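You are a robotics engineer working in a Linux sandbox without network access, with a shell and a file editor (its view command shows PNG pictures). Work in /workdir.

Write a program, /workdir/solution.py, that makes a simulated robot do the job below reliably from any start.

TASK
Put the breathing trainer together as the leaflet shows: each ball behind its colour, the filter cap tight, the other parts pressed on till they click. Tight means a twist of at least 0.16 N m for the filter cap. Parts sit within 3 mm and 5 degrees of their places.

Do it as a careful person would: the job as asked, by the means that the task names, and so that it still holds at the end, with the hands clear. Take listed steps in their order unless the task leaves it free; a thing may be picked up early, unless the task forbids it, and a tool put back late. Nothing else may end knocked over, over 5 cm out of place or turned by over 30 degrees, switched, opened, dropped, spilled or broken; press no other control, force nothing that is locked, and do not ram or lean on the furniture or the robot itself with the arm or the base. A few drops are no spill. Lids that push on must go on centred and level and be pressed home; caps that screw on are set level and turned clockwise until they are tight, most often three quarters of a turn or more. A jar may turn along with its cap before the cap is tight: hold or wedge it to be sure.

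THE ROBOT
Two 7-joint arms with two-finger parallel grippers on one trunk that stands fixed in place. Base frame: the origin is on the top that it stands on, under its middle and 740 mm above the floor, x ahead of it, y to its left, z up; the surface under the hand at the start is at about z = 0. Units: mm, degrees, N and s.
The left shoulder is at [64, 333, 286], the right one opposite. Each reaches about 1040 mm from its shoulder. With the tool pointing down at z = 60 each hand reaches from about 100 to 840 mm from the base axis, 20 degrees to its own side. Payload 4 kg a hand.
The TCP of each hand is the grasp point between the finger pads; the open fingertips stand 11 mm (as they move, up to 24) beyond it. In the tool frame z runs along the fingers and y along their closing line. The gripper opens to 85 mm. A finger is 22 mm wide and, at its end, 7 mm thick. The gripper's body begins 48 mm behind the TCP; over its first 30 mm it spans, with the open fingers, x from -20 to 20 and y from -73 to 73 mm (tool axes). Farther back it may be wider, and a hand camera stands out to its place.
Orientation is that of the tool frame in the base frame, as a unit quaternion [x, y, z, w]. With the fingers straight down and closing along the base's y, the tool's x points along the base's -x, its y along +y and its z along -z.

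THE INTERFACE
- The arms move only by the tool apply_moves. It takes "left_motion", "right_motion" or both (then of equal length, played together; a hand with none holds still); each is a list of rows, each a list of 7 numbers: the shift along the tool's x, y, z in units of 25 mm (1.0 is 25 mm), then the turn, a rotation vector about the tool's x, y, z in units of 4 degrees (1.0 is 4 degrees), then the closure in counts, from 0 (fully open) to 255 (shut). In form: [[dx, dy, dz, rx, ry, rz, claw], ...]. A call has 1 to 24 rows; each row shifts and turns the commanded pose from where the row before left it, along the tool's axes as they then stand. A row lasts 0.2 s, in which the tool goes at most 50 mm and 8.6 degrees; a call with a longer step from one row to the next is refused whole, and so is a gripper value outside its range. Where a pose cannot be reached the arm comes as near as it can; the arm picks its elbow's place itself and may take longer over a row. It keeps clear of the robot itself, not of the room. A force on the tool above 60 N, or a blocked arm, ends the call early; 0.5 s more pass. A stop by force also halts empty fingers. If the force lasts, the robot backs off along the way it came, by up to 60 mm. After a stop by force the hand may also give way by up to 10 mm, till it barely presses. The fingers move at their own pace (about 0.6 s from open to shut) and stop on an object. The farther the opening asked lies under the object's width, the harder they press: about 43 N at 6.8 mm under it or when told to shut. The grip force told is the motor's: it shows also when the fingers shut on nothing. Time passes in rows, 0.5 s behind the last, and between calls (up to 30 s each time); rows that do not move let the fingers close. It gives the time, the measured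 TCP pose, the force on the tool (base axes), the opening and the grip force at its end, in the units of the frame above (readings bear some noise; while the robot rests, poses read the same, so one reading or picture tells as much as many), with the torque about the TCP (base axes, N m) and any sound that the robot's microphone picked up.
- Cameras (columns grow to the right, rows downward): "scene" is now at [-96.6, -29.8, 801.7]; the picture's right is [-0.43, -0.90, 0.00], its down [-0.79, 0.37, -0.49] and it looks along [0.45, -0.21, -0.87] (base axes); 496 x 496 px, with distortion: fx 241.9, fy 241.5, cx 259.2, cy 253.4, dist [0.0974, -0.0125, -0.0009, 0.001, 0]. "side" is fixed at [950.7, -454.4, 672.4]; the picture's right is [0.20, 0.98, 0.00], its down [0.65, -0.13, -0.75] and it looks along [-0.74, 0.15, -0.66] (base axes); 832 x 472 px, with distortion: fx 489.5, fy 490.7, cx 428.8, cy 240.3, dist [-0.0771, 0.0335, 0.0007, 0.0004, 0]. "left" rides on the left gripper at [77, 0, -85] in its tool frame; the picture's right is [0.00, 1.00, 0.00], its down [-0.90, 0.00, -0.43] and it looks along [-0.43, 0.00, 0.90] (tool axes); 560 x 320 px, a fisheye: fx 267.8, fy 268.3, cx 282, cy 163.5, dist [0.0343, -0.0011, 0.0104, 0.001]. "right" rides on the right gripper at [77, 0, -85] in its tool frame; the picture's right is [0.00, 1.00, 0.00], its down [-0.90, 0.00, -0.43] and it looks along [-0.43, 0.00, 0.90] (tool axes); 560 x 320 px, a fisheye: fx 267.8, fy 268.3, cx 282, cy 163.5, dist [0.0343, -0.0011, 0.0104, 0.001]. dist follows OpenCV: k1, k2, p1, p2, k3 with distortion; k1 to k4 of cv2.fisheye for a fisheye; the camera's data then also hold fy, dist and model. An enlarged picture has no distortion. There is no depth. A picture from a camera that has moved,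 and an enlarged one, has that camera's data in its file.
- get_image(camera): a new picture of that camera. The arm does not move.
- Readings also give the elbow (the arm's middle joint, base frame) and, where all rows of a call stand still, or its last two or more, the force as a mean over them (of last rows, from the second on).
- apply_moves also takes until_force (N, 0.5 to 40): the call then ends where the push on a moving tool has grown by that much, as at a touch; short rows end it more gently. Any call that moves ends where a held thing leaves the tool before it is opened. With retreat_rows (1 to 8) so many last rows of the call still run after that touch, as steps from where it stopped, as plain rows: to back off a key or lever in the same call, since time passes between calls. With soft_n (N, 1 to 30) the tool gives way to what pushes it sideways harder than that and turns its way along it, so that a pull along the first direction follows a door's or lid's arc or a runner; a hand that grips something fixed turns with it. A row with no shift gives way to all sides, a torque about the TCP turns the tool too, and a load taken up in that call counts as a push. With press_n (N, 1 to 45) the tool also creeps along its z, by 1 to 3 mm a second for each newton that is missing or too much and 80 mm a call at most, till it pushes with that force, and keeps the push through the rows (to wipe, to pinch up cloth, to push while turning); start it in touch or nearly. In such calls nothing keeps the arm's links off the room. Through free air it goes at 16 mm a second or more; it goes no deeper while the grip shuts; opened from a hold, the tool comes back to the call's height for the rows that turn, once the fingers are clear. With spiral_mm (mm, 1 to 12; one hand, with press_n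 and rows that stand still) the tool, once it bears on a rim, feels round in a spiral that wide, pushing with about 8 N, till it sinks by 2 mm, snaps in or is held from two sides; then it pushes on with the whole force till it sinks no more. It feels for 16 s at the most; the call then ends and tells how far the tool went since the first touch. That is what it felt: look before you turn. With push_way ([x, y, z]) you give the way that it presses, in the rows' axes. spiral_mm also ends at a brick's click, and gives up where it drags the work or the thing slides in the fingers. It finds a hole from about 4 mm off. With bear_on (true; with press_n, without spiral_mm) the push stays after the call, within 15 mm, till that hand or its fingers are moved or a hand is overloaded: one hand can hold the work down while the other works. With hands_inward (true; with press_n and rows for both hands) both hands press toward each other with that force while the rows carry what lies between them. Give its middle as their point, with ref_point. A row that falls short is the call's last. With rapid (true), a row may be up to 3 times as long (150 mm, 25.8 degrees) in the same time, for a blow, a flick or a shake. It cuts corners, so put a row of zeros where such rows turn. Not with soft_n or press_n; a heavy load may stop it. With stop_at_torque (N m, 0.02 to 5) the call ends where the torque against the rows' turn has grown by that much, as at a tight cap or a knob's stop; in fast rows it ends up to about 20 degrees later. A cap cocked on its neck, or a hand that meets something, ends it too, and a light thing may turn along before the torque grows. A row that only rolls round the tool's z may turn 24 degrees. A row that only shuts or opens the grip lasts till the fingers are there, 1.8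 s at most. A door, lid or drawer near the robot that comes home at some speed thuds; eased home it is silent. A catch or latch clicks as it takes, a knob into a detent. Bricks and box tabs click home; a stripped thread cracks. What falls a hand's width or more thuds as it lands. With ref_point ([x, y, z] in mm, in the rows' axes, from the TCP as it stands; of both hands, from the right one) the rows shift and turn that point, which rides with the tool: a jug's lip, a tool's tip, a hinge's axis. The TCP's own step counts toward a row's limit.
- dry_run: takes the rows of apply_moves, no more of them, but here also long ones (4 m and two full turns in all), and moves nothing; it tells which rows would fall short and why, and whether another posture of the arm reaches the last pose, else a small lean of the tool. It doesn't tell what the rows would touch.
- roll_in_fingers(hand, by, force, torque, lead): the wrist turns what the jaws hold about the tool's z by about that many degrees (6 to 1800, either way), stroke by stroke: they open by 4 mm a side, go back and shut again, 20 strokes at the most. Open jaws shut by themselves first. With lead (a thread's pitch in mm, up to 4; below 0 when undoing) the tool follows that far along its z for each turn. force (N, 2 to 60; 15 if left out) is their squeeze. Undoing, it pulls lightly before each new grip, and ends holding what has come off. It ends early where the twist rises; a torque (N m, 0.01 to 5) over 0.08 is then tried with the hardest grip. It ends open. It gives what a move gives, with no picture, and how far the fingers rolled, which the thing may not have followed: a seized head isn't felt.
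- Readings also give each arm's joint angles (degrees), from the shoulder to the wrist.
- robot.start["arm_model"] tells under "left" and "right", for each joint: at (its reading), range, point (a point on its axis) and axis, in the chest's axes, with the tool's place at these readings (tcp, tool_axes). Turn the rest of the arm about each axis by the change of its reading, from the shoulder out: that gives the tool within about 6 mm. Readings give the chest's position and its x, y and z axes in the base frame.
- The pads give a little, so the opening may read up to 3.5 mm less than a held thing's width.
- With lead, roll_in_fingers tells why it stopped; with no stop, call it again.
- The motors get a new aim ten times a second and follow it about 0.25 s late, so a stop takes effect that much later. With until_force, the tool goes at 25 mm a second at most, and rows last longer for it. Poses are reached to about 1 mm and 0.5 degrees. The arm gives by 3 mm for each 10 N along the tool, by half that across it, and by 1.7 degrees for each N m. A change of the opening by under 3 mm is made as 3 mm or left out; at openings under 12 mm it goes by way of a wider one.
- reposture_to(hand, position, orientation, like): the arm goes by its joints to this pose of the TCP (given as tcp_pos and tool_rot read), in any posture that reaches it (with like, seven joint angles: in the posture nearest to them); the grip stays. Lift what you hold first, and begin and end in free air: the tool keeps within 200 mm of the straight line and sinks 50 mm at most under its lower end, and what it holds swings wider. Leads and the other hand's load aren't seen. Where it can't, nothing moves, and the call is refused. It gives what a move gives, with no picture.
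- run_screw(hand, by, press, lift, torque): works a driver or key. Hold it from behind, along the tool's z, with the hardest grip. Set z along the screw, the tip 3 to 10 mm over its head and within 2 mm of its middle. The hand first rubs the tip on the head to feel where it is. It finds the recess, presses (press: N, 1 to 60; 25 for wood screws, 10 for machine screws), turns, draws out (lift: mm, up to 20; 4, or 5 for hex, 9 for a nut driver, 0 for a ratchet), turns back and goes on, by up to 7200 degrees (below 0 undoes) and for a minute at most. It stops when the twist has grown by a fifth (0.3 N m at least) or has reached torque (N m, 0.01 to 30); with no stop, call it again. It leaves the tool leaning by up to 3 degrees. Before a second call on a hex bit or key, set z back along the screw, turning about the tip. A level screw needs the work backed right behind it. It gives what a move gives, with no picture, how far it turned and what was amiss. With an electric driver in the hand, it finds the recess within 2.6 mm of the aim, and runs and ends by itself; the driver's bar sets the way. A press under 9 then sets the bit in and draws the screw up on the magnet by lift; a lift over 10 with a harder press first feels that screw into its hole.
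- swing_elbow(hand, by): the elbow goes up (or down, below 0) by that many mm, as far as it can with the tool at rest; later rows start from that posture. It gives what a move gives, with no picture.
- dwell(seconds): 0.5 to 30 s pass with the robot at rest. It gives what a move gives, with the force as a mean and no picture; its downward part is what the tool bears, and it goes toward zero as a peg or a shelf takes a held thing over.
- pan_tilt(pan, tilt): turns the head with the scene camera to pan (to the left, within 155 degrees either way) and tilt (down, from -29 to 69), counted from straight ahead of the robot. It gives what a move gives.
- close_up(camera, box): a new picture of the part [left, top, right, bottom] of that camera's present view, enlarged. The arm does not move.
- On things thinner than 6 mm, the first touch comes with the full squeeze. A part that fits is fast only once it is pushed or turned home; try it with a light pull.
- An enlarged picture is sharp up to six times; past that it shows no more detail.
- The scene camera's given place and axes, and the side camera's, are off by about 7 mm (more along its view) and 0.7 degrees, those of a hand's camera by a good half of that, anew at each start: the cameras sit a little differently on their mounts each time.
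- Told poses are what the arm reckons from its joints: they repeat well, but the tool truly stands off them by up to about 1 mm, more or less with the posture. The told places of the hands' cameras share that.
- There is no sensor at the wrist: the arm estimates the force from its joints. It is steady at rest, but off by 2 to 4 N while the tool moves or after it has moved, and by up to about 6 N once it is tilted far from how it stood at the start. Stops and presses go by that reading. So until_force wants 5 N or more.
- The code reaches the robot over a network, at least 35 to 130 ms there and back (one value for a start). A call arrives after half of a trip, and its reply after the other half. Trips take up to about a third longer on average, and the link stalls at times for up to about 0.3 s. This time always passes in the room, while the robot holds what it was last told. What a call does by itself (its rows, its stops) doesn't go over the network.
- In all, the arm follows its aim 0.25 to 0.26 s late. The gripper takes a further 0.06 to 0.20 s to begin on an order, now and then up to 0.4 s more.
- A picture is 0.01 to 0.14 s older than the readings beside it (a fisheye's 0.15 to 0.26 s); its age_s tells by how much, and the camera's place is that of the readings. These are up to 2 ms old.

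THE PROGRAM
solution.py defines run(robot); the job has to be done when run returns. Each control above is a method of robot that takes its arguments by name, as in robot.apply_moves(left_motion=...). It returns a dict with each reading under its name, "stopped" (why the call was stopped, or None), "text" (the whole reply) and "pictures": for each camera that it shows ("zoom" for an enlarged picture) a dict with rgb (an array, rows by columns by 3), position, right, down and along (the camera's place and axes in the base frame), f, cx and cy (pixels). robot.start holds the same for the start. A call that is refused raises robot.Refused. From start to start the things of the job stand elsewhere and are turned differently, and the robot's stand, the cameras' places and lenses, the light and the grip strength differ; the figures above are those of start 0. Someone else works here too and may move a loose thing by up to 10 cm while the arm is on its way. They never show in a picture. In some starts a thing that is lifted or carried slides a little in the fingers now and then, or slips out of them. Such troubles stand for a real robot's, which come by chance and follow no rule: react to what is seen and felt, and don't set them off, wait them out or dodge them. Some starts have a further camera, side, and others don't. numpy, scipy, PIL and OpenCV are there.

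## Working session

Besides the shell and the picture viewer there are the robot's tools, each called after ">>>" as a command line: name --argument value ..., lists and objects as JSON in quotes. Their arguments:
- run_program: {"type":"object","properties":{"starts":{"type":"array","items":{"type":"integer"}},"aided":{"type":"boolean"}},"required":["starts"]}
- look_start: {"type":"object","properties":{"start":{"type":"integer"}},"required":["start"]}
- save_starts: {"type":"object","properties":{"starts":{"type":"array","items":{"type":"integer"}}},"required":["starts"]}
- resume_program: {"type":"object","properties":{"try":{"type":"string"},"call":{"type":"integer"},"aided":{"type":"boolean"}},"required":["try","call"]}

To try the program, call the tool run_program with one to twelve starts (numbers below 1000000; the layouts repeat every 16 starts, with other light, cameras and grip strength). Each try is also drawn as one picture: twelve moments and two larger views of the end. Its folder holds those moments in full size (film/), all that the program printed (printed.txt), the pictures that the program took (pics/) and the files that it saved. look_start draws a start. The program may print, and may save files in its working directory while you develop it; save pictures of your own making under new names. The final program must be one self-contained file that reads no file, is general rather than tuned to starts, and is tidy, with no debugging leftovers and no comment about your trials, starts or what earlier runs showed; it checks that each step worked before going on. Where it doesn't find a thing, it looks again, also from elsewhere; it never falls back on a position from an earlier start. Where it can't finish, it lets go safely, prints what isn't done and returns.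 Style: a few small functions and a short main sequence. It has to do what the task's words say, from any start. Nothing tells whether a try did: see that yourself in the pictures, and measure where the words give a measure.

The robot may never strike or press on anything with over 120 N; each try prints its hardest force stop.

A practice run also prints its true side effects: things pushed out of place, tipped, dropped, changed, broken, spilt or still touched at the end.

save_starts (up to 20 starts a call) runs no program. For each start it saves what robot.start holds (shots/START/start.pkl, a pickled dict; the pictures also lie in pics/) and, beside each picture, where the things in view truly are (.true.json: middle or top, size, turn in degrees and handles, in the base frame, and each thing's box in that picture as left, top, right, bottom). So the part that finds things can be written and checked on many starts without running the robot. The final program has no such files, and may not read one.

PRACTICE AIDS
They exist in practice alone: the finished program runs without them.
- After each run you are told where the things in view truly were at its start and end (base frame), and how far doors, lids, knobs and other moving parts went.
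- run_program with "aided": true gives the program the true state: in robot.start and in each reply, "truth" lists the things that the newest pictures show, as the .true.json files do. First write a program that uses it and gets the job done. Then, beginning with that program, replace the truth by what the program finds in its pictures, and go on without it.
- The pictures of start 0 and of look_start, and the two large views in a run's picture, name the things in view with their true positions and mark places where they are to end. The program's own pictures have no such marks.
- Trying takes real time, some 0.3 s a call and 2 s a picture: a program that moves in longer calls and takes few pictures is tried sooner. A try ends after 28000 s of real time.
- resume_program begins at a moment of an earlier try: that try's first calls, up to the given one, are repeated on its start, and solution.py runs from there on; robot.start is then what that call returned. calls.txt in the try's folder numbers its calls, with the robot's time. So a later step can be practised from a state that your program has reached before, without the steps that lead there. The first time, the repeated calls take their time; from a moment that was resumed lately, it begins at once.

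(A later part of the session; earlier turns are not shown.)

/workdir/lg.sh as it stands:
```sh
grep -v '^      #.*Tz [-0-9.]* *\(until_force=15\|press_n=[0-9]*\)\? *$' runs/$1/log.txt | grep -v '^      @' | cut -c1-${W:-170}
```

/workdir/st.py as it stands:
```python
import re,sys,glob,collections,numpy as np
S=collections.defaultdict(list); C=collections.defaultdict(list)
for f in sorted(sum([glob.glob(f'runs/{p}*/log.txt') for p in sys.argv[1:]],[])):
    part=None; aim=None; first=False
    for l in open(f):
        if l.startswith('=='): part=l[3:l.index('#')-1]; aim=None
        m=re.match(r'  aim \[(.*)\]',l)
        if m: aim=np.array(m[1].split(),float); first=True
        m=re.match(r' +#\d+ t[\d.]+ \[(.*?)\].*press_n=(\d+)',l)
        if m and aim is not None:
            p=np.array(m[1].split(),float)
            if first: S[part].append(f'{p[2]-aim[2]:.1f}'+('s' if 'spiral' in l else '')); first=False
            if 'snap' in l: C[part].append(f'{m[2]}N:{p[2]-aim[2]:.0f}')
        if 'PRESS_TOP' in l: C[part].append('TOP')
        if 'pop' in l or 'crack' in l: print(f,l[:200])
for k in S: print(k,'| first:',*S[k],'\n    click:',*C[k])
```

>>> run_program --starts '[25,31,36,52,40,41,42,43,44,45,46,49]' --aided true

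```text
start 25: the program ran to its end; ended at 658 s after 354 calls; force stops 0; side effects: none; picture: runs/020_start25/film.png
truly, at the start (base frame, mm): trainer base middle [286.0, -295.0, 17.0], turned -18.0 degrees; red ball middle [144.0, -186.0, 22.0], turned 38.0 degrees; yellow ball middle [82.0, -108.0, 22.0], turned 38.0 degrees; green ball middle [113.0, -147.0, 22.0], turned 38.0 degrees; air filter middle [320.0, -446.0, 12.0], turned 39.0 degrees; clear tube middle [223.0, -158.0, 53.0], turned -47.0 degrees; clear tube middle [166.0, -99.0, 53.0], turned -21.0 degrees; clear tube middle [15.0, -88.0, 53.0], turned -37.0 degrees; air pipe middle [412.0, -373.0, 53.0], turned -77.0 degrees; top bridge middle [561.0, -431.0, 11.0], turned -18.0 degrees; filter cap middle [261.0, -485.0, 22.0], turned 14.0 degrees; ribbed connector middle [457.0, -580.0, 25.0], turned -61.0 degrees; mouthpiece middle [409.0, -459.0, 17.0], turned -60.0 degrees; dust cap middle [341.0, -547.0, 8.0], turned -75.0 degrees; leaflet middle [369.0, -46.0, 133.0], turned -37.0 degrees
truly, at the end (base frame, mm): trainer base middle [282.0, -302.0, 17.0], turned -14.0 degrees; red ball middle [234.0, -261.0, 43.0], turned -6.0 degrees; yellow ball middle [273.0, -272.0, 43.0], turned -5.0 degrees; green ball middle [315.0, -283.0, 43.0], turned -26.0 degrees; air filter middle [332.0, -343.0, 35.0], turned 65.0 degrees; clear tube middle [233.0, -262.0, 73.0], turned -36.0 degrees; clear tube middle [273.0, -273.0, 73.0], turned -123.0 degrees; clear tube middle [314.0, -283.0, 73.0], turned 64.0 degrees; air pipe middle [349.0, -292.0, 73.0], turned -70.0 degrees; top bridge middle [289.0, -277.0, 128.0], turned -14.0 degrees; filter cap middle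 [332.0, -342.0, 42.0], turned 61.0 degrees; ribbed connector middle [332.0, -342.0, 77.0], turned 46.0 degrees; mouthpiece middle [332.0, -342.0, 109.0], turned 115.0 degrees; dust cap middle [333.0, -342.0, 123.0], turned -3.0 degrees; leaflet middle [369.0, -46.0, 133.0], turned -37.0 degrees; ball rest middle [115.0, -148.0, 6.0], turned -51.0 degrees
clicks 8

start 31: the program ran to its end; ended at 639 s after 346 calls; force stops 0; side effects: none; picture: runs/020_start31/film.png
truly, at the start (base frame, mm): trainer base middle [309.0, -293.0, 17.0], turned -19.0 degrees; red ball middle [86.0, -182.0, 22.0], turned 46.0 degrees; yellow ball middle [15.0, -112.0, 22.0], turned 46.0 degrees; green ball middle [50.0, -147.0, 22.0], turned 46.0 degrees; air filter middle [370.0, -428.0, 12.0], turned 38.0 degrees; clear tube middle [227.0, -162.0, 53.0], turned -60.0 degrees; clear tube middle [143.0, -137.0, 53.0], turned -58.0 degrees; clear tube middle [185.0, -22.0, 53.0], turned -56.0 degrees; air pipe middle [424.0, -398.0, 53.0], turned -32.0 degrees; top bridge middle [531.0, -459.0, 11.0], turned -62.0 degrees; filter cap middle [265.0, -488.0, 22.0], turned 35.0 degrees; ribbed connector middle [377.0, -522.0, 25.0], turned -13.0 degrees; mouthpiece middle [324.0, -472.0, 17.0], turned -45.0 degrees; dust cap middle [495.0, -546.0, 8.0], turned -67.0 degrees; leaflet middle [533.0, -167.0, 133.0], turned -58.0 degrees; ball rest middle [50.0, -147.0, 6.0], turned -44.0 degrees
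truly, at the end (base frame, mm): trainer base middle [309.0, -300.0, 17.0], turned -13.0 degrees; red ball middle [259.0, -260.0, 43.0], turned -15.0 degrees; yellow ball middle [300.0, -270.0, 43.0], turned 37.0 degrees; green ball middle [341.0, -280.0, 43.0], turned 1.0 degrees; air filter middle [360.0, -339.0, 35.0], turned -15.0 degrees; clear tube middle [259.0, -261.0, 73.0], turned -79.0 degrees; clear tube middle [300.0, -271.0, 73.0], turned -142.0 degrees; clear tube middle [341.0, -280.0, 73.0], turned -28.0 degrees; air pipe middle [376.0, -288.0, 73.0], turned -4.0 degrees; top bridge middle [315.0, -274.0, 128.0], turned -13.0 degrees; filter cap middle [360.0, -339.0, 42.0], turned 62.0 degrees; ribbed connector middle [360.0, -339.0, 77.0], turned 105.0 degrees; mouthpiece middle [360.0, -339.0, 109.0], turned 62.0 degrees; dust cap middle [360.0, -339.0, 123.0], turned 0.0 degrees; leaflet middle [533.0, -167.0, 133.0], turned -58.0 degrees
clicks 8

start 36: the program ran to its end; ended at 749 s after 409 calls; force stops 0; side effects: none; picture: runs/020_start36/film.png
truly, at the start (base frame, mm): trainer base middle [230.0, 302.0, 17.0], turned -158.0 degrees; red ball middle [349.0, 496.0, 22.0], turned -65.0 degrees; yellow ball middle [440.0, 538.0, 22.0], turned -65.0 degrees; green ball middle [394.0, 517.0, 22.0], turned -65.0 degrees; air filter middle [125.0, 165.0, 12.0], turned -52.0 degrees; clear tube middle [362.0, 372.0, 53.0], turned -139.0 degrees; clear tube middle [312.0, 428.0, 53.0], turned -125.0 degrees; clear tube middle [550.0, 545.0, 53.0], turned -131.0 degrees; air pipe middle [169.0, 118.0, 53.0], turned -150.0 degrees; top bridge middle [234.0, 81.0, 11.0], turned -125.0 degrees; filter cap middle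 [46.0, 178.0, 22.0], turned -59.0 degrees; ribbed connector middle [95.0, 128.0, 25.0], turned -105.0 degrees; mouthpiece middle [92.0, 245.0, 17.0], turned -108.0 degrees; dust cap middle [-41.0, 221.0, 8.0], turned -171.0 degrees; leaflet middle [472.0, 63.0, 133.0], turned -128.0 degrees; ball rest middle [394.0, 517.0, 6.0], turned -155.0 degrees
truly, at the end (base frame, mm): trainer base middle [230.0, 303.0, 17.0], turned -157.0 degrees; red ball middle [295.0, 301.0, 43.0], turned -93.0 degrees; yellow ball middle [256.0, 285.0, 43.0], turned -113.0 degrees; green ball middle [217.0, 269.0, 43.0], turned -102.0 degrees; air filter middle [166.0, 305.0, 35.0], turned 81.0 degrees; clear tube middle [294.0, 302.0, 73.0], turned -142.0 degrees; clear tube middle [255.0, 285.0, 73.0], turned -121.0 degrees; clear tube middle [216.0, 269.0, 73.0], turned 142.0 degrees; air pipe middle [183.0, 255.0, 73.0], turned -96.0 degrees; top bridge middle [240.0, 279.0, 128.0], turned -157.0 degrees; filter cap middle [166.0, 305.0, 42.0], turned -16.0 degrees; ribbed connector middle [166.0, 305.0, 77.0], turned -37.0 degrees; mouthpiece middle [166.0, 305.0, 110.0], turned -95.0 degrees; dust cap middle [166.0, 305.0, 123.0], turned -78.0 degrees; ball rest middle [394.0, 518.0, 6.0], turned -156.0 degrees; leaflet middle [472.0, 63.0, 133.0], turned -128.0 degrees
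clicks 8

start 52: the program ran to its end; ended at 908 s after 471 calls; force stops 0; side effects: none; picture: runs/020_start52/film.png
truly, at the start (base frame, mm): trainer base middle [230.0, 303.0, 17.0], turned -158.0 degrees; red ball middle [349.0, 496.0, 22.0], turned -65.0 degrees; yellow ball middle [439.0, 538.0, 22.0], turned -65.0 degrees; green ball middle [394.0, 517.0, 22.0], turned -65.0 degrees; air filter middle [125.0, 165.0, 12.0], turned -52.0 degrees; clear tube middle [362.0, 372.0, 53.0], turned -139.0 degrees; clear tube middle [312.0, 428.0, 53.0], turned -125.0 degrees; clear tube middle [550.0, 545.0, 53.0], turned -131.0 degrees; air pipe middle [169.0, 118.0, 53.0], turned -149.0 degrees; top bridge middle [234.0, 81.0, 11.0], turned -125.0 degrees; filter cap middle [46.0, 178.0, 22.0], turned -59.0 degrees; ribbed connector middle [95.0, 128.0, 25.0], turned -105.0 degrees; mouthpiece middle [92.0, 245.0, 17.0], turned -108.0 degrees; dust cap middle [-41.0, 221.0, 8.0], turned -171.0 degrees; leaflet middle [472.0, 63.0, 133.0], turned -128.0 degrees; ball rest middle [394.0, 517.0, 6.0], turned -155.0 degrees
truly, at the end (base frame, mm): trainer base middle [229.0, 303.0, 17.0], turned -147.0 degrees; red ball middle [292.0, 314.0, 43.0], turned -64.0 degrees; yellow ball middle [257.0, 290.0, 43.0], turned -99.0 degrees; green ball middle [222.0, 266.0, 43.0], turned -65.0 degrees; air filter middle [166.0, 294.0, 35.0], turned 91.0 degrees; clear tube middle [292.0, 313.0, 73.0], turned -130.0 degrees; clear tube middle [257.0, 290.0, 73.0], turned -111.0 degrees; clear tube middle [222.0, 267.0, 73.0], turned 153.0 degrees; air pipe middle [192.0, 247.0, 73.0], turned -86.0 degrees; top bridge middle [244.0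, 281.0, 128.0], turned -146.0 degrees; filter cap middle [166.0, 294.0, 42.0], turned 106.0 degrees; ribbed connector middle [166.0, 294.0, 77.0], turned -148.0 degrees; mouthpiece middle [166.0, 294.0, 109.0], turned -93.0 degrees; dust cap middle [166.0, 294.0, 123.0], turned -77.0 degrees; leaflet middle [472.0, 63.0, 133.0], turned -128.0 degrees; ball rest middle [395.0, 516.0, 6.0], turned -154.0 degrees
clicks 8

start 40: the program ran to its end; ended at 649 s after 350 calls; force stops 0; side effects: none; picture: runs/020_start40/film.png
truly, at the start (base frame, mm): trainer base middle [287.0, -320.0, 17.0], turned -10.0 degrees; red ball middle [40.0, -212.0, 22.0], turned 36.0 degrees; yellow ball middle [-19.0, -131.0, 22.0], turned 36.0 degrees; green ball middle [10.0, -172.0, 22.0], turned 36.0 degrees; air filter middle [377.0, -416.0, 12.0], turned 70.0 degrees; clear tube middle [111.0, -158.0, 53.0], turned -70.0 degrees; clear tube middle [229.0, -135.0, 53.0], turned -70.0 degrees; clear tube middle [71.0, -52.0, 53.0], turned -57.0 degrees; air pipe middle [385.0, -233.0, 53.0], turned -62.0 degrees; top bridge middle [527.0, -458.0, 11.0], turned -71.0 degrees; filter cap middle [400.0, -490.0, 22.0], turned 60.0 degrees; ribbed connector middle [434.0, -571.0, 25.0], turned -26.0 degrees; mouthpiece middle [239.0, -498.0, 17.0], turned -33.0 degrees; dust cap middle [357.0, -567.0, 8.0], turned -61.0 degrees; leaflet middle [539.0, -158.0, 133.0], turned -54.0 degrees
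truly, at the end (base frame, mm): trainer base middle [286.0, -324.0, 17.0], turned -9.0 degrees; red ball middle [232.0, -289.0, 43.0], turned -142.0 degrees; yellow ball middle [275.0, -296.0, 43.0], turned -103.0 degrees; green ball middle [316.0, -303.0, 43.0], turned -64.0 degrees; air filter middle [339.0, -361.0, 35.0], turned 100.0 degrees; clear tube middle [274.0, -296.0, 73.0], turned -149.0 degrees; clear tube middle [233.0, -289.0, 73.0], turned -101.0 degrees; clear tube middle [316.0, -303.0, 73.0], turned 3.0 degrees; air pipe middle [351.0, -309.0, 73.0], turned -82.0 degrees; top bridge middle [290.0, -299.0, 128.0], turned -10.0 degrees; filter cap middle [339.0, -360.0, 42.0], turned 80.0 degrees; ribbed connector middle [339.0, -360.0, 77.0], turned 54.0 degrees; mouthpiece middle [339.0, -361.0, 110.0], turned -81.0 degrees; dust cap middle [339.0, -361.0, 123.0], turned -68.0 degrees; leaflet middle [539.0, -158.0, 133.0], turned -54.0 degrees
clicks 8

start 41: the program ran to its end; ended at 727 s after 379 calls; force stops 0; side effects: none; picture: runs/020_start41/film.png
truly, at the start (base frame, mm): trainer base middle [286.0, -295.0, 17.0], turned -18.0 degrees; red ball middle [144.0, -186.0, 22.0], turned 38.0 degrees; yellow ball middle [82.0, -108.0, 22.0], turned 38.0 degrees; green ball middle [113.0, -147.0, 22.0], turned 38.0 degrees; air filter middle [320.0, -446.0, 12.0], turned 39.0 degrees; clear tube middle [223.0, -158.0, 53.0], turned -47.0 degrees; clear tube middle [166.0, -99.0, 53.0], turned -21.0 degrees; clear tube middle [15.0, -88.0, 53.0], turned -37.0 degrees; air pipe middle [412.0, -373.0, 53.0], turned -77.0 degrees; top bridge middle [561.0, -432.0, 11.0], turned -18.0 degrees; filter cap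 middle [261.0, -485.0, 22.0], turned 14.0 degrees; ribbed connector middle [457.0, -580.0, 25.0], turned -61.0 degrees; mouthpiece middle [409.0, -459.0, 17.0], turned -60.0 degrees; dust cap middle [341.0, -548.0, 8.0], turned -75.0 degrees; leaflet middle [369.0, -46.0, 133.0], turned -37.0 degrees
truly, at the end (base frame, mm): trainer base middle [296.0, -294.0, 17.0], turned -25.0 degrees; red ball middle [253.0, -246.0, 43.0], turned -44.0 degrees; yellow ball middle [292.0, -264.0, 43.0], turned -6.0 degrees; green ball middle [329.0, -281.0, 43.0], turned -23.0 degrees; air filter middle [337.0, -343.0, 35.0], turned 54.0 degrees; clear tube middle [254.0, -246.0, 73.0], turned -38.0 degrees; clear tube middle [292.0, -263.0, 73.0], turned -135.0 degrees; clear tube middle [330.0, -281.0, 73.0], turned 54.0 degrees; air pipe middle [363.0, -296.0, 73.0], turned -74.0 degrees; top bridge middle [307.0, -270.0, 128.0], turned -25.0 degrees; filter cap middle [337.0, -342.0, 42.0], turned 50.0 degrees; ribbed connector middle [337.0, -342.0, 77.0], turned 35.0 degrees; mouthpiece middle [337.0, -342.0, 109.0], turned 115.0 degrees; dust cap middle [337.0, -342.0, 122.0], turned -9.0 degrees; leaflet middle [369.0, -46.0, 133.0], turned -37.0 degrees; ball rest middle [113.0, -147.0, 6.0], turned -51.0 degrees
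clicks 8

start 42: the program ran to its end; ended at 794 s after 448 calls; force stops 0; side effects: none; picture: runs/020_start42/film.png
truly, at the start (base frame, mm): trainer base middle [250.0, -280.0, 17.0], turned -71.0 degrees; red ball middle [56.0, -211.0, 22.0], turned 37.0 degrees; yellow ball middle [-4.0, -131.0, 22.0], turned 37.0 degrees; green ball middle [26.0, -171.0, 22.0], turned 37.0 degrees; air filter middle [294.0, -486.0, 12.0], turned 24.0 degrees; clear tube middle [194.0, -101.0, 53.0], turned -29.0 degrees; clear tube middle [147.0, -164.0, 53.0], turned -62.0 degrees; clear tube middle [120.0, 11.0, 53.0], turned -74.0 degrees; air pipe middle [384.0, -357.0, 53.0], turned -69.0 degrees; top bridge middle [587.0, -443.0, 11.0], turned -5.0 degrees; filter cap middle [440.0, -460.0, 22.0], turned 57.0 degrees; ribbed connector middle [454.0, -382.0, 25.0], turned -39.0 degrees; mouthpiece middle [226.0, -532.0, 17.0], turned -45.0 degrees; dust cap middle [330.0, -640.0, 8.0], turned -44.0 degrees; leaflet middle [393.0, -83.0, 133.0], turned -44.0 degrees
truly, at the end (base frame, mm): trainer base middle [248.0, -279.0, 17.0], turned -67.0 degrees; red ball middle [248.0, -217.0, 43.0], turned 19.0 degrees; yellow ball middle [265.0, -253.0, 43.0], turned -158.0 degrees; green ball middle [283.0, -292.0, 43.0], turned -159.0 degrees; air filter middle [246.0, -343.0, 35.0], turned 57.0 degrees; clear tube middle [265.0, -254.0, 73.0], turned -135.0 degrees; clear tube middle [249.0, -216.0, 73.0], turned -95.0 degrees; clear tube middle [282.0, -293.0, 73.0], turned -131.0 degrees; air pipe middle [296.0, -326.0, 73.0], turned -141.0 degrees; top bridge middle [272.0, -269.0, 128.0], turned -67.0 degrees; filter cap middle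 [246.0, -343.0, 42.0], turned 91.0 degrees; ribbed connector middle [246.0, -343.0, 77.0], turned -7.0 degrees; mouthpiece middle [247.0, -343.0, 111.0], turned 30.0 degrees; dust cap middle [330.0, -640.0, 8.0], turned -44.0 degrees; leaflet middle [393.0, -83.0, 133.0], turned -44.0 degrees; ball rest middle [26.0, -170.0, 6.0], turned -54.0 degrees
Stopped: the mouthpiece does not click. Not done: mouthpiece, dust cap
clicks 6

start 43: the program ran to its end; ended at 658 s after 356 calls; force stops 0; side effects: none; picture: runs/020_start43/film.png
truly, at the start (base frame, mm): trainer base middle [334.0, -359.0, 17.0], turned -47.0 degrees; red ball middle [93.0, -186.0, 22.0], turned 34.0 degrees; yellow ball middle [37.0, -103.0, 22.0], turned 34.0 degrees; green ball middle [65.0, -144.0, 22.0], turned 34.0 degrees; air filter middle [264.0, -431.0, 12.0], turned 25.0 degrees; clear tube middle [159.0, -280.0, 53.0], turned -60.0 degrees; clear tube middle [265.0, -169.0, 53.0], turned -72.0 degrees; clear tube middle [170.0, -25.0, 53.0], turned -29.0 degrees; air pipe middle [398.0, -304.0, 53.0], turned -61.0 degrees; top bridge middle [585.0, -513.0, 11.0], turned -15.0 degrees; filter cap middle [449.0, -438.0, 22.0], turned 7.0 degrees; ribbed connector middle [317.0, -592.0, 25.0], turned -55.0 degrees; mouthpiece middle [252.0, -521.0, 17.0], turned -64.0 degrees; dust cap middle [440.0, -517.0, 8.0], turned -26.0 degrees; leaflet middle [535.0, -121.0, 133.0], turned -36.0 degrees
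truly, at the end (base frame, mm): trainer base middle [337.0, -360.0, 17.0], turned -49.0 degrees; red ball middle [319.0, -298.0, 43.0], turned -68.0 degrees; yellow ball middle [347.0, -332.0, 43.0], turned -7.0 degrees; green ball middle [373.0, -362.0, 43.0], turned -7.0 degrees; air filter middle [355.0, -422.0, 35.0], turned 26.0 degrees; clear tube middle [319.0, -299.0, 73.0], turned -106.0 degrees; clear tube middle [347.0, -331.0, 73.0], turned 78.0 degrees; clear tube middle [374.0, -363.0, 73.0], turned -38.0 degrees; air pipe middle [397.0, -391.0, 73.0], turned -151.0 degrees; top bridge middle [357.0, -343.0, 128.0], turned -49.0 degrees; filter cap middle [354.0, -422.0, 42.0], turned -22.0 degrees; ribbed connector middle [355.0, -422.0, 77.0], turned 35.0 degrees; mouthpiece middle [355.0, -422.0, 109.0], turned 16.0 degrees; dust cap middle [355.0, -422.0, 123.0], turned 4.0 degrees; leaflet middle [535.0, -121.0, 133.0], turned -36.0 degrees
clicks 8

start 44: the program ran to its end; ended at 668 s after 362 calls; force stops 0; side effects: none; picture: runs/020_start44/film.png
truly, at the start (base frame, mm): trainer base middle [270.0, -310.0, 17.0], turned -27.0 degrees; red ball middle [84.0, -167.0, 22.0], turned 48.0 degrees; yellow ball middle [10.0, -100.0, 22.0], turned 48.0 degrees; green ball middle [47.0, -134.0, 22.0], turned 48.0 degrees; air filter middle [369.0, -406.0, 12.0], turned 27.0 degrees; clear tube middle [179.0, -160.0, 53.0], turned -29.0 degrees; clear tube middle [140.0, -90.0, 53.0], turned -42.0 degrees; clear tube middle [95.0, -5.0, 53.0], turned -43.0 degrees; air pipe middle [416.0, -390.0, 53.0], turned -37.0 degrees; top bridge middle [500.0, -461.0, 11.0], turned -23.0 degrees; filter cap middle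 [417.0, -522.0, 22.0], turned 34.0 degrees; ribbed connector middle [418.0, -602.0, 25.0], turned -42.0 degrees; mouthpiece middle [266.0, -480.0, 17.0], turned -27.0 degrees; dust cap middle [286.0, -577.0, 8.0], turned -76.0 degrees; leaflet middle [524.0, -199.0, 133.0], turned -40.0 degrees
truly, at the end (base frame, mm): trainer base middle [270.0, -314.0, 17.0], turned -26.0 degrees; red ball middle [230.0, -265.0, 43.0], turned 7.0 degrees; green ball middle [306.0, -302.0, 43.0], turned -5.0 degrees; air filter middle [310.0, -365.0, 36.0], turned -9.0 degrees; clear tube middle [230.0, -265.0, 73.0], turned -79.0 degrees; clear tube middle [268.0, -284.0, 73.0], turned -155.0 degrees; clear tube middle [305.0, -302.0, 73.0], turned -70.0 degrees; air pipe middle [337.0, -318.0, 73.0], turned -13.0 degrees; top bridge middle [282.0, -291.0, 128.0], turned -26.0 degrees; filter cap middle [310.0, -364.0, 42.0], turned 77.0 degrees; ribbed connector middle [310.0, -364.0, 77.0], turned 31.0 degrees; mouthpiece middle [310.0, -364.0, 109.0], turned 76.0 degrees; dust cap middle [310.0, -364.0, 123.0], turned -2.0 degrees; leaflet middle [524.0, -199.0, 133.0], turned -40.0 degrees; ball rest middle [47.0, -134.0, 6.0], turned -42.0 degrees
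clicks 8

start 45: the program ran to its end; ended at 723 s after 406 calls; force stops 0; side effects: none; picture: runs/020_start45/film.png
truly, at the start (base frame, mm): trainer base middle [230.0, -288.0, 17.0], turned -61.0 degrees; red ball middle [119.0, -167.0, 22.0], turned 50.0 degrees; yellow ball middle [43.0, -103.0, 22.0], turned 50.0 degrees; green ball middle [81.0, -135.0, 22.0], turned 50.0 degrees; air filter middle [343.0, -450.0, 12.0], turned 23.0 degrees; clear tube middle [263.0, -144.0, 53.0], turned -36.0 degrees; clear tube middle [193.0, -86.0, 53.0], turned -37.0 degrees; clear tube middle [223.0, -37.0, 53.0], turned -20.0 degrees; air pipe middle [397.0, -319.0, 53.0], turned -58.0 degrees; top bridge middle [547.0, -507.0, 11.0], turned -19.0 degrees; filter cap middle [391.0, -394.0, 22.0], turned 65.0 degrees; ribbed connector middle [458.0, -531.0, 25.0], turned -51.0 degrees; mouthpiece middle [313.0, -550.0, 17.0], turned -27.0 degrees; dust cap middle [419.0, -465.0, 8.0], turned -25.0 degrees; leaflet middle [499.0, -153.0, 133.0], turned -51.0 degrees
truly, at the end (base frame, mm): trainer base middle [227.0, -295.0, 17.0], turned -58.0 degrees; red ball middle [220.0, -231.0, 43.0], turned 32.0 degrees; yellow ball middle [240.0, -267.0, 43.0], turned -118.0 degrees; green ball middle [262.0, -304.0, 43.0], turned 9.0 degrees; air filter middle [235.0, -358.0, 35.0], turned 66.0 degrees; clear tube middle [219.0, -232.0, 73.0], turned -39.0 degrees; clear tube middle [241.0, -267.0, 73.0], turned -135.0 degrees; clear tube middle [263.0, -303.0, 73.0], turned -128.0 degrees; air pipe middle [282.0, -334.0, 73.0], turned -116.0 degrees; top bridge middle [249.0, -281.0, 128.0], turned -58.0 degrees; filter cap middle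 [235.0, -358.0, 42.0], turned 99.0 degrees; ribbed connector middle [235.0, -358.0, 77.0], turned 31.0 degrees; mouthpiece middle [235.0, -358.0, 109.0], turned 35.0 degrees; dust cap middle [235.0, -358.0, 123.0], turned -4.0 degrees; leaflet middle [499.0, -153.0, 133.0], turned -51.0 degrees; ball rest middle [82.0, -135.0, 6.0], turned -40.0 degrees
clicks 8

start 46: the program ran to its end; ended at 689 s after 367 calls; force stops 0; side effects: none; picture: runs/020_start46/film.png
truly, at the start (base frame, mm): trainer base middle [299.0, -309.0, 17.0], turned -57.0 degrees; red ball middle [133.0, -214.0, 22.0], turned 44.0 degrees; yellow ball middle [64.0, -142.0, 22.0], turned 44.0 degrees; green ball middle [98.0, -178.0, 22.0], turned 44.0 degrees; air filter middle [294.0, -508.0, 12.0], turned 49.0 degrees; clear tube middle [186.0, -108.0, 53.0], turned -49.0 degrees; clear tube middle [231.0, -52.0, 53.0], turned -50.0 degrees; clear tube middle [72.0, -67.0, 53.0], turned -24.0 degrees; air pipe middle [425.0, -266.0, 53.0], turned -43.0 degrees; top bridge middle [553.0, -512.0, 11.0], turned -41.0 degrees; filter cap middle [400.0, -403.0, 22.0], turned 13.0 degrees; ribbed connector middle [435.0, -461.0, 25.0], turned -79.0 degrees; mouthpiece middle [245.0, -490.0, 17.0], turned -51.0 degrees; dust cap middle [389.0, -514.0, 8.0], turned -67.0 degrees; leaflet middle [495.0, -148.0, 133.0], turned -44.0 degrees
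truly, at the end (base frame, mm): trainer base middle [298.0, -314.0, 17.0], turned -57.0 degrees; red ball middle [289.0, -251.0, 43.0], turned -38.0 degrees; yellow ball middle [311.0, -286.0, 43.0], turned -24.0 degrees; green ball middle [333.0, -320.0, 43.0], turned -63.0 degrees; air filter middle [307.0, -377.0, 35.0], turned 73.0 degrees; clear tube middle [288.0, -251.0, 73.0], turned -137.0 degrees; clear tube middle [311.0, -286.0, 73.0], turned -45.0 degrees; clear tube middle [334.0, -321.0, 73.0], turned -10.0 degrees; air pipe middle [354.0, -351.0, 73.0], turned -101.0 degrees; top bridge middle [320.0, -299.0, 128.0], turned -57.0 degrees; filter cap middle [307.0, -377.0, 42.0], turned 37.0 degrees; ribbed connector middle [307.0, -377.0, 77.0], turned -95.0 degrees; mouthpiece middle [307.0, -377.0, 109.0], turned 22.0 degrees; dust cap middle [307.0, -377.0, 123.0], turned -44.0 degrees; leaflet middle [495.0, -148.0, 133.0], turned -44.0 degrees; ball rest middle [99.0, -179.0, 6.0], turned -46.0 degrees
clicks 8

start 49: the program ran to its end; ended at 661 s after 359 calls; force stops 0; side effects: none; picture: runs/020_start49/film.png
truly, at the start (base frame, mm): trainer base middle [285.0, -311.0, 17.0], turned -32.0 degrees; red ball middle [148.0, -245.0, 22.0], turned 64.0 degrees; yellow ball middle [58.0, -202.0, 22.0], turned 64.0 degrees; green ball middle [103.0, -223.0, 22.0], turned 64.0 degrees; air filter middle [350.0, -490.0, 12.0], turned 46.0 degrees; clear tube middle [164.0, -145.0, 53.0], turned -23.0 degrees; clear tube middle [210.0, -110.0, 53.0], turned -55.0 degrees; clear tube middle [232.0, -12.0, 53.0], turned -75.0 degrees; air pipe middle [401.0, -279.0, 53.0], turned -45.0 degrees; top bridge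 middle [553.0, -469.0, 11.0], turned -63.0 degrees; filter cap middle [413.0, -419.0, 22.0], turned 66.0 degrees; ribbed connector middle [448.0, -571.0, 25.0], turned -76.0 degrees; mouthpiece middle [185.0, -473.0, 17.0], turned -46.0 degrees; dust cap middle [311.0, -617.0, 8.0], turned -76.0 degrees; leaflet middle [550.0, -197.0, 133.0], turned -40.0 degrees
truly, at the end (base frame, mm): trainer base middle [280.0, -320.0, 17.0], turned -25.0 degrees; red ball middle [239.0, -272.0, 43.0], turned -88.0 degrees; yellow ball middle [277.0, -290.0, 43.0], turned -52.0 degrees; green ball middle [315.0, -308.0, 43.0], turned 60.0 degrees; air filter middle [321.0, -369.0, 35.0], turned 80.0 degrees; clear tube middle [238.0, -272.0, 73.0], turned -57.0 degrees; clear tube middle [276.0, -289.0, 73.0], turned -140.0 degrees; clear tube middle [314.0, -307.0, 73.0], turned -61.0 degrees; air pipe middle [347.0, -322.0, 73.0], turned -69.0 degrees; top bridge middle [291.0, -296.0, 128.0], turned -25.0 degrees; filter cap middle [321.0, -369.0, 42.0], turned -42.0 degrees; ribbed connector middle [321.0, -369.0, 77.0], turned -31.0 degrees; mouthpiece middle [321.0, -369.0, 109.0], turned 68.0 degrees; dust cap middle [321.0, -369.0, 123.0], turned -2.0 degrees; leaflet middle [550.0, -197.0, 133.0], turned -40.0 degrees; ball rest middle [103.0, -223.0, 6.0], turned -25.0 degrees
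clicks 8
```

```bash
cd /workdir && sh lg.sh 020_start42 | awk '/== bridge/,0' | head -120
```

```text
== bridge #358 cpu 59
  plan bridge H-6 L0 -> H-68 L0 cost 0.0
    #362 conf bridge 0.97 q0.89 [ 586.3 -443.3    0. ] -5.1 err[-0.7 -0.3  0.2] tilt0
    #365 conf bridge 0.97 q0.84 [ 586.3 -443.2    0. ] -5.1 err[-0.7 -0.2  0.2] tilt0
    inhand8 bridge q0.58 fwd 0.8 side -0.3 z -1.2 pitch -0.5 err[-0.2  1.3 -1.4] tilt1
    inhand2 bridge q0.53 fwd 0.3 side -0.2 z -0.1 pitch 0.3 err[-0.2  0.9 -0.4] tilt1
    #370 conf base 0.92 q0.61 [ 245.3 -279.2    0.6] -67.6 err[ 0.3 -0.2  0.6] tilt0
  aim [ 269.1 -269.2  150.1]
      #376 t690.8 [ 269.7 -269.   139.6] w 38.0 33.2 F [-6.  -2.2 30.8] Tz 0.02 press_n=45 heard: snap
== connector #378 cpu 60
  plan connector H-10 L10 -> H22 L10 cost 0.0
    #382 conf connector 0.93 q0.77 [ 452.7 -381.3    0. ] 0.0 err[-1.3  0.7  0. ] tilt0
    #385 conf connector 0.94 q0.77 [ 452.1 -381.4    0. ] 0.0 err[-1.9  0.6  0. ] tilt0
    inhand8 connector q0.61 fwd 0.9 side 0.2 z -0.6 pitch -1.1 err[-2.2 -0.7 -0.8] tilt1
    inhand2 connector q0.58 fwd 0.0 side 0.2 z -0.2 pitch -0.6 err[-1.6 -0.4 -0.4] tilt1
    #390 conf base 0.92 q0.49 [ 245.2 -279.2    0.4] -67.9 err[-0.8 -0.2  0.4] tilt0
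  aim [ 244.9 -341.7  100.1]
      #394 t718.1 [ 245.4 -342.    99.3] w 22.9 34.2 F [-2.  -0.2 25.3] Tz 0.17 press_n=26 heard: snap
== mouthpiece #396 cpu 60
  plan mouthpiece H-50 L10 -> H22 L10 cost 0.0
    #400 conf mouthpiece 0.94 q0.63 [ 225.5 -531.3    0. ] 0.0 err[-0.5  0.7  0.2] tilt0
    #403 conf mouthpiece 0.88 q0.58 [ 225.3 -531.1    0. ] 0.0 err[-0.7  0.9  0.2] tilt0
    inhand8 mouthpiece q0.56 fwd 0.9 side -0.1 z -0.7 pitch 1.2 err[-2.1 -0.7 -1.4] tilt0
    inhand2 mouthpiece q0.53 fwd 0.5 side -0.1 z 0.3 pitch 0.1 err[-1.4 -0.4 -0.4] tilt0
    #408 conf base 0.91 q0.52 [ 245.1 -278.7    0.4] -67.6 err[-0.9  0.3  0.4] tilt0
  aim [ 244.2 -341.9  141.8]
  PRESS_TOP
  PRESS_TOP
  PRESS_TOP
END clicks 6 cpu 60.840147536
```

```bash
cd /workdir && for d in runs/020_*; do echo $d $(grep -c "UNTWIST" $d/log.txt) untw $(grep -c "TRAVEL MISS" $d/log.txt) miss $(grep -c "SEARCH" $d/log.txt) search $(grep -c "FIND_BASE" $d/log.txt) fb $(grep -c "PRESS_TOP" $d/log.txt) ptop $(grep -c "spiral" $d/log.txt) spiral $(grep -c "  take " $d/log.txt) takefail $(grep -c "ball inside True" $d/log.txt) ballin; done; python st.py 020
```

```text
runs/020_start25 2 untw 1 miss 1 search 0 fb 0 ptop 0 spiral 0 takefail 3 ballin
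runs/020_start31 2 untw 1 miss 1 search 0 fb 0 ptop 0 spiral 0 takefail 3 ballin
runs/020_start36 5 untw 4 miss 1 search 0 fb 0 ptop 0 spiral 0 takefail 3 ballin
runs/020_start40 2 untw 0 miss 1 search 0 fb 0 ptop 0 spiral 0 takefail 3 ballin
runs/020_start41 2 untw 0 miss 1 search 0 fb 0 ptop 0 spiral 0 takefail 3 ballin
runs/020_start42 7 untw 7 miss 1 search 0 fb 6 ptop 0 spiral 0 takefail 3 ballin
runs/020_start43 2 untw 0 miss 1 search 0 fb 0 ptop 0 spiral 0 takefail 3 ballin
runs/020_start44 1 untw 0 miss 1 search 0 fb 0 ptop 0 spiral 0 takefail 3 ballin
runs/020_start45 5 untw 4 miss 1 search 0 fb 0 ptop 0 spiral 0 takefail 3 ballin
runs/020_start46 2 untw 1 miss 1 search 0 fb 0 ptop 0 spiral 0 takefail 3 ballin
runs/020_start49 1 untw 0 miss 2 search 0 fb 0 ptop 0 spiral 1 takefail 3 ballin
runs/020_start52 9 untw 9 miss 1 search 0 fb 1 ptop 1 spiral 0 takefail 3 ballin
filter | first: -1.6 -1.2 -0.6 -1.1 -1.0 1.1 -1.2 0.1 1.7 -0.9 -1.3 -0.5 
    click:
filter cap | first: -0.3 -0.1 0.3 -0.1 0.3 -0.1 0.1 -0.5 0.0 0.2 0.2 0.6 
    click:
tube | first: 2.2 1.2 1.3 1.9 1.6 1.3 1.4 1.6 1.5 1.3 1.3 1.0 1.4 1.3 1.1 2.0 1.5 1.0 1.9 1.4 1.2 1.5 1.5 1.2 1.3 1.5 1.0 1.1 0.9 1.2 1.5 0.7 1.1 1.2 1.1 1.6 
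    click: 35N:-1 26N:0 35N:-4 26N:1 35N:-1 26N:0 35N:-6 26N:0 26N:0 35N:-0 26N:0 35N:-0 35N:0 26N:0 26N:0 40N:29 TOP 40N:29 TOP 45N:-17 26N:1 26N:0 35N:-0 35N:-1 35N:-1 26N:0 26N:1 26N:0 26N:0 26N:-0 35N:-0 26N:0 26N:0 18N:-0 35N:-0 18N:0 35N:-0 26N:0
pipe | first: 1.2 1.8 1.1 1.4 1.6 0.7 1.3 1.0 1.2 0.8 0.6 1.3 
    click: 26N:0 26N:0 45N:-6 26N:0 45N:-10 40N:28 TOP 45N:-0 35N:-1 18N:-0 26N:-0 45N:-8 45N:-0
bridge | first: 1.1 1.0 0.7 1.0 0.7 0.5 0.7 0.7 0.6 -0.2 0.7 0.4 
    click: 26N:0 26N:0 26N:-0 35N:0 35N:-0 45N:-10 35N:-0 18N:-0 35N:-1 18N:-1 26N:-0 18N:-0
connector | first: 4.6 5.2 5.4 5.8 4.5 4.4 4.4 5.2 2.8 5.6 4.1 9.8 4.5s 
    click: 18N:0 26N:0 26N:0 35N:-0 26N:0 26N:-1 26N:-0 35N:-1 18N:0 26N:0 26N:-0 15N:28 TOP
mouthpiece | first: 5.5 5.4 6.2 5.7 4.8 6.7 7.2 6.0 5.2 5.8 5.5 5.9 
    click: 26N:0 26N:0 26N:0 35N:-2 26N:0 TOP TOP TOP 45N:-2 35N:-2 35N:-3 35N:-0 26N:0 26N:0
dust cap | first: 1.5 0.6 0.9 0.4 1.8 1.6 1.3 1.3 1.2 1.4 1.5 
    click: 26N:0 12N:1 12N:1 12N:0 26N:0 18N:1 26N:0 18N:0 26N:0 26N:0 18N:0
```

```bash
cd /workdir && awk '/== mouthpiece/,0' runs/020_start42/log.txt | cut -c1-190; grep -n "PRESS_TOP" -B12 -A8 runs/020_start42/log.txt | head -130 | cut -c1-190
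```

```text
== mouthpiece #396 cpu 60
  plan mouthpiece H-50 L10 -> H22 L10 cost 0.0
      @ [ 227. -534.  120.] H-50 L10 J[-30  20  26 127 -10  45  13]
    #400 conf mouthpiece 0.94 q0.63 [ 225.5 -531.3    0. ] 0.0 err[-0.5  0.7  0.2] tilt0
      #401 t730.9 [ 227.2 -532.8   49.7] w 33.5 0.0 F [ 0.7  0.7 -0.1] Tz 0.01 until_force=15
    #403 conf mouthpiece 0.88 q0.58 [ 225.3 -531.1    0. ] 0.0 err[-0.7  0.9  0.2] tilt0
      @ [ 244. -342.  182.] H22 L10 J[  1   1   0 133   4  55  18]
    inhand8 mouthpiece q0.56 fwd 0.9 side -0.1 z -0.7 pitch 1.2 err[-2.1 -0.7 -1.4] tilt0
    inhand2 mouthpiece q0.53 fwd 0.5 side -0.1 z 0.3 pitch 0.1 err[-1.4 -0.4 -0.4] tilt0
    #408 conf base 0.91 q0.52 [ 245.1 -278.7    0.4] -67.6 err[-0.9  0.3  0.4] tilt0
  aim [ 244.2 -341.9  141.8]
      #410 t744.3 [ 245.1 -342.4  148.5] w 17.9 34.0 F [-0.7 -0.4 12. ] Tz 0.06 press_n=12
      #411 t745.6 [ 245.8 -342.2  146.8] w 17.9 33.9 F [-1.   0.9 17.3] Tz -0.13 press_n=18
      #412 t747.0 [ 246.7 -341.6  145.1] w 17.9 35.4 F [-1.1  1.4 23.6] Tz -0.09 press_n=26
      #413 t748.3 [ 247.8 -340.9  141.6] w 17.7 34.8 F [-0.2  0.3 32.6] Tz -0.13 press_n=35
      #414 t749.7 [ 248.2 -341.   140.3] w 17.7 35.2 F [-0.9  1.4 44.4] Tz -0.13 press_n=45
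      @ [ 241. -343.  157.] H-68 L0 J[ -7  -3  -2 143   0  40 -62]
      #420 t760.2 [ 241.6 -343.2  153.3] w 0.0 46.3 F [-0.8 -1.5 12.5] Tz -0.12 press_n=15
      #421 t761.6 [ 242.  -343.3  153.1] w 0.0 46.3 F [-3.9 -1.9 30.5] Tz -0.13 press_n=30
      #422 t762.9 [ 242.3 -343.4  152.9] w 0.0 47.0 F [-5.9 -1.8 41.8] Tz -0.11 press_n=40
      #423 t764.3 [ 242.4 -343.6  152.8] w 0.0 47.1 F [-5.5 -0.3 44.5] Tz -0.1 press_n=45
      #424 t765.6 [ 242.6 -343.7  152.7] w 0.0 46.9 F [-6.  -0.1 47.5] Tz -0.11 press_n=45
  PRESS_TOP
      @ [ 241. -343.  157.] H-68 L0 J[-24  -3 -19 142  -1  40 -61]
      #430 t772.3 [ 241.5 -343.3  153.1] w 0.0 46.2 F [-1.4 -1.1 14.4] Tz 0.0 press_n=15
      #431 t773.6 [ 241.6 -343.4  152.9] w 0.0 46.7 F [-3.1  0.  29.2] Tz 0.01 press_n=30
      #432 t775.0 [ 241.8 -343.2  152.7] w 0.0 46.6 F [-5.3 -0.5 38.8] Tz 0.02 press_n=40
      #433 t776.4 [ 241.9 -343.1  152.6] w 0.0 46.6 F [-6.2 -0.8 44.5] Tz 0.03 press_n=45
      #434 t777.7 [ 242.1 -343.2  152.2] w 0.0 47.1 F [-5.8 -0.5 44.3] Tz 0.03 press_n=45
  PRESS_TOP
      @ [ 241. -342.  157.] H-68 L0 J[-24  -3 -19 142  -1  41 -62]
      #440 t784.4 [ 241.4 -342.7  152.6] w 0.0 46.7 F [-2.   1.  13.4] Tz -0.06 press_n=15
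      #441 t785.7 [ 241.9 -342.4  152.3] w 0.0 46.3 F [-4.4 -0.4 30.2] Tz -0.04 press_n=30
      #442 t787.1 [ 242.  -342.6  152. ] w 0.0 46.4 F [-6.2 -0.6 39.5] Tz -0.03 press_n=40
      #443 t788.5 [ 242.2 -342.5  151.9] w 0.0 46.2 F [-7.  -1.1 42.7] Tz -0.03 press_n=45
      #444 t789.8 [ 242.4 -342.5  151.8] w 0.0 46.8 F [-7.5 -1.1 45.4] Tz -0.02 press_n=45
  PRESS_TOP
END clicks 6 cpu 60.840147536
128-    inhand8 tube q0.54 fwd -0.4 side -0.2 z 0.8 pitch -0.1 err[-0.6  0.6  1. ] tilt0
129-    inhand2 tube q0.54 fwd -0.1 side -0.2 z 0.3 pitch 0.2 err[-0.9  0.3  0.4] tilt0
130-    #209 conf base 0.85 q0.69 [ 244.4 -279.9    0.2] -67.7 err[-0.6  0.1  0.2] tilt0
131-  aim [ 249.5 -215.2  119.4]
132-      #211 t437.6 [ 249.2 -214.5  121.4] w 32.0 39.4 F [-0.2  0.5 10.1] Tz -0.05 press_n=12
133-      #212 t439.0 [ 249.3 -214.6  121.4] w 32.0 39.6 F [ 0.1  0.9 15.7] Tz -0.06 press_n=18
134-      #213 t440.4 [ 250.7 -213.7  120.4] w 32.0 40.0 F [-0.5  0.1 25.4] Tz -0.07 press_n=26
135-      #214 t441.7 [ 251.4 -213.3  114.6] w 32.0 39.5 F [-0.3  1.  26.6] Tz 0.08 press_n=35
136-      @ [ 246. -216.  155.] H72 L0 J[  8   3 -23 137   2  40  39]
137-      #220 t451.0 [ 247.2 -215.9  150. ] w 22.9 0.4 F [-0.6 -1.  15.6] Tz -0.02 press_n=15
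138-      #221 t452.4 [ 248.2 -214.4  149.4] w 23.1 3.3 F [-1.2 -1.  29.9] Tz -0.1 press_n=30
139-      #222 t453.7 [ 246.5 -216.4  148.5] w 23.7 4.3 F [-3.8 -7.9 39.6] Tz -0.05 press_n=40 heard: snap
140:  PRESS_TOP
141-== tube #223 cpu 56
142-  plan tube H60 L5 -> H-48 L5 cost 0.0
143-      @ [ 195. -100.  169.] H60 L5 J[ 30  13 -34 124   8  50  -9]
144-    #227 conf tube 0.82 q0.59 [ 193.5 -101.7    0. ] 0.0 err[-0.5 -0.7 -0.5] tilt0
145-      #228 t461.5 [ 193.9 -101.5   99.3] w 48.9 0.1 F [0.1 0.2 1.1] Tz -0.01 until_force=15
146-    #230 conf tube 0.81 q0.56 [ 193.2 -102.4    0. ] 0.0 err[-0.8 -1.4 -0.5] tilt0
147-      @ [ 263. -257.  159.] H-48 L5 J[  1   4 -13 136  -5  43 -58]
148-    inhand8 tube q0.62 fwd -0.6 side 0.2 z 0.6 pitch -0.2 err[-1.   0.2  0.5] tilt0
149-    inhand2 tube q0.62 fwd -0.4 side 0.2 z 0.2 pitch -0.1 err[-1.2  0.5  0.1] tilt0
150-    #235 conf base 0.80 q0.63 [ 244.7 -279.2    0.3] -67.8 err[-0.3 -0.2  0.3] tilt0
151-  aim [ 264.  -255.6  119.4]
152-      #237 t476.1 [ 264.1 -255.4  120.9] w 32.0 40.0 F [-0.5 -0.6 11. ] Tz 0.0 press_n=12
153-      #238 t477.5 [ 264.3 -255.6  120.8] w 32.0 39.7 F [-0.5  0.3 17. ] Tz -0.07 press_n=18
154-      #239 t478.9 [ 264.6 -255.6  120.3] w 32.0 39.7 F [-1.4 -0.5 25. ] Tz -0.06 press_n=26
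155-      #240 t480.2 [ 265.1 -255.7  115.3] w 32.0 39.8 F [-0.7 -1.2 27.4] Tz -0.05 press_n=35
156-      @ [ 262. -255.  156.] H-68 L0 J[  3   2 -17 138   1  40 -89]
157-      #246 t488.8 [ 262.4 -254.5  150. ] w 22.9 1.2 F [-1.7 -1.1 15.9] Tz -0.07 press_n=15
158-      #247 t490.1 [ 263.5 -254.2  149.4] w 23.7 3.7 F [-3.  -1.4 28.6] Tz -0.11 press_n=30
159-      #248 t491.5 [ 262.4 -254.5  148.6] w 23.9 5.8 F [-5.8 -2.5 40. ] Tz -0.03 press_n=40 heard: snap
160:  PRESS_TOP
161-== tube #249 cpu 56
162-  plan tube H0 L5 -> H-58 L5 cost 0.2
163-      @ [120.  10. 169.] H0 L5 J[ 45  22 -40 115  11  50 -90]
164-    #253 conf tube 0.85 q0.67 [119.9  10.6   0. ] 0.0 err[-0.1 -0.4 -0.5] tilt0
165-      #254 t501.7 [121.5  10.6  99.1] w 47.6 0.0 F [ 0.2 -0.7  1.5] Tz -0.08 until_force=15
166-    #256 conf tube 0.70 q0.60 [119.1  10.4   0. ] 0.0 err[-0.9 -0.6 -0.5] tilt0
167-      @ [ 280. -294.  160.] H-58 L5 J[ -6   4  -9 135  -6  44 -57]
168-    inhand8 tube q0.57 fwd -0.9 side -0.2 z 0.8 pitch -0.1 err[0.1 0.8 0.6] tilt0
--
223-    inhand8 pipe q0.55 fwd -1.7 side 0.3 z 2.5 pitch -0.0 err[-0.2 -0.9  2.2] tilt1
224-    inhand2 pipe q0.46 fwd -0.5 side 0.1 z 0.3 pitch 0.6 err[-0.7  0.9  0. ] tilt1
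225-    #344 conf base 0.92 q0.55 [ 244.6 -278.5    0.7] -67.7 err[-0.4  0.5  0.7] tilt0
226-  aim [ 292.5 -326.5  120.2]
227-      #346 t645.4 [ 292.7 -326.7  120.9] w 18.7 39.3 F [-1.4 -0.4 11. ] Tz -0.01 press_n=12
228-      #347 t646.8 [ 292.9 -326.7  120.8] w 18.7 39.2 F [-1.8  0.3 16. ] Tz -0.03 press_n=18
229-      #348 t648.1 [ 293.1 -326.4  120.6] w 18.7 39.5 F [-2.3 -0.3 27. ] Tz -0.04 press_n=26
230-      #349 t649.5 [ 293.7 -327.4  116.5] w 18.5 38.7 F [-2.2 -0.6 28.7] Tz -0.04 press_n=35
231-      @ [ 292. -326.  156.] H22 L0 J[ -1   4  -2 136   0  40  21]
232-      #355 t660.0 [ 292.9 -326.1  149.9] w 0.0 47.1 F [-0.4 -1.4 14.5] Tz -0.12 press_n=15
233-      #356 t661.4 [ 294.7 -326.6  149.4] w 0.0 46.8 F [-1.6 -0.9 29.5] Tz -0.11 press_n=30
234-      #357 t662.7 [ 292.5 -325.8  148.6] w 0.0 46.9 F [-7.2  0.1 39.4] Tz -0.01 press_n=40 heard: snap
235:  PRESS_TOP
236-== bridge #358 cpu 59
237-  plan bridge H-6 L0 -> H-68 L0 cost 0.0
238-      @ [ 587. -441.  103.] H-6 L0 J[-9 42  6 84 -5 54 10]
239-    #362 conf bridge 0.97 q0.89 [ 586.3 -443.3    0. ] -5.1 err[-0.7 -0.3  0.2] tilt0
240-      #363 t672.1 [ 585.9 -443.4   31.8] w 54.3 0.1 F [ 0.5 -0.4  0.2] Tz -0.07 until_force=15
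241-    #365 conf bridge 0.97 q0.84 [ 586.3 -443.2    0. ] -5.1 err[-0.7 -0.2  0.2] tilt0
242-      @ [ 269. -268.  189.] H-69 L0 J[ 25  -3   8 134   1  49 -86]
243-    inhand8 bridge q0.58 fwd 0.8 side -0.3 z -1.2 pitch -0.5 err[-0.2  1.3 -1.4] tilt1
--
276-  aim [ 244.2 -341.9  141.8]
277-      #410 t744.3 [ 245.1 -342.4  148.5] w 17.9 34.0 F [-0.7 -0.4 12. ] Tz 0.06 press_n=12
278-      #411 t745.6 [ 245.8 -342.2  146.8] w 17.9 33.9 F [-1.   0.9 17.3] Tz -0.13 press_n=18
279-      #412 t747.0 [ 246.7 -341.6  145.1] w 17.9 35.4 F [-1.1  1.4 23.6] Tz -0.09 press_n=26
280-      #413 t748.3 [ 247.8 -340.9  141.6] w 17.7 34.8 F [-0.2  0.3 32.6] Tz -0.13 press_n=35
281-      #414 t749.7 [ 248.2 -341.   140.3] w 17.7 35.2 F [-0.9  1.4 44.4] Tz -0.13 press_n=45
282-      @ [ 241. -343.  157.] H-68 L0 J[ -7  -3  -2 143   0  40 -62]
283-      #420 t760.2 [ 241.6 -343.2  153.3] w 0.0 46.3 F [-0.8 -1.5 12.5] Tz -0.12 press_n=15
284-      #421 t761.6 [ 242.  -343.3  153.1] w 0.0 46.3 F [-3.9 -1.9 30.5] Tz -0.13 press_n=30
285-      #422 t762.9 [ 242.3 -343.4  152.9] w 0.0 47.0 F [-5.9 -1.8 41.8] Tz -0.11 press_n=40
286-      #423 t764.3 [ 242.4 -343.6  152.8] w 0.0 47.1 F [-5.5 -0.3 44.5] Tz -0.1 press_n=45
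287-      #424 t765.6 [ 242.6 -343.7  152.7] w 0.0 46.9 F [-6.  -0.1 47.5] Tz -0.11 press_n=45
288:  PRESS_TOP
289-      @ [ 241. -343.  157.] H-68 L0 J[-24  -3 -19 142  -1  40 -61]
290-      #430 t772.3 [ 241.5 -343.3  153.1] w 0.0 46.2 F [-1.4 -1.1 14.4] Tz 0.0 press_n=15
291-      #431 t773.6 [ 241.6 -343.4  152.9] w 0.0 46.7 F [-3.1  0.  29.2] Tz 0.01 press_n=30
292-      #432 t775.0 [ 241.8 -343.2  152.7] w 0.0 46.6 F [-5.3 -0.5 38.8] Tz 0.02 press_n=40
293-      #433 t776.4 [ 241.9 -343.1  152.6] w 0.0 46.6 F [-6.2 -0.8 44.5] Tz 0.03 press_n=45
294-      #434 t777.7 [ 242.1 -343.2  152.2] w 0.0 47.1 F [-5.8 -0.5 44.3] Tz 0.03 press_n=45
295:  PRESS_TOP
296-      @ [ 241. -342.  157.] H-68 L0 J[-24  -3 -19 142  -1  41 -62]
297-      #440 t784.4 [ 241.4 -342.7  152.6] w 0.0 46.7 F [-2.   1.  13.4] Tz -0.06 press_n=15
298-      #441 t785.7 [ 241.9 -342.4  152.3] w 0.0 46.3 F [-4.4 -0.4 30.2] Tz -0.04 press_n=30
299-      #442 t787.1 [ 242.  -342.6  152. ] w 0.0 46.4 F [-6.2 -0.6 39.5] Tz -0.03 press_n=40
300-      #443 t788.5 [ 242.2 -342.5  151.9] w 0.0 46.2 F [-7.  -1.1 42.7] Tz -0.03 press_n=45
301-      #444 t789.8 [ 242.4 -342.5  151.8] w 0.0 46.8 F [-7.5 -1.1 45.4] Tz -0.02 press_n=45
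302:  PRESS_TOP
303-END clicks 6 cpu 60.840147536
```

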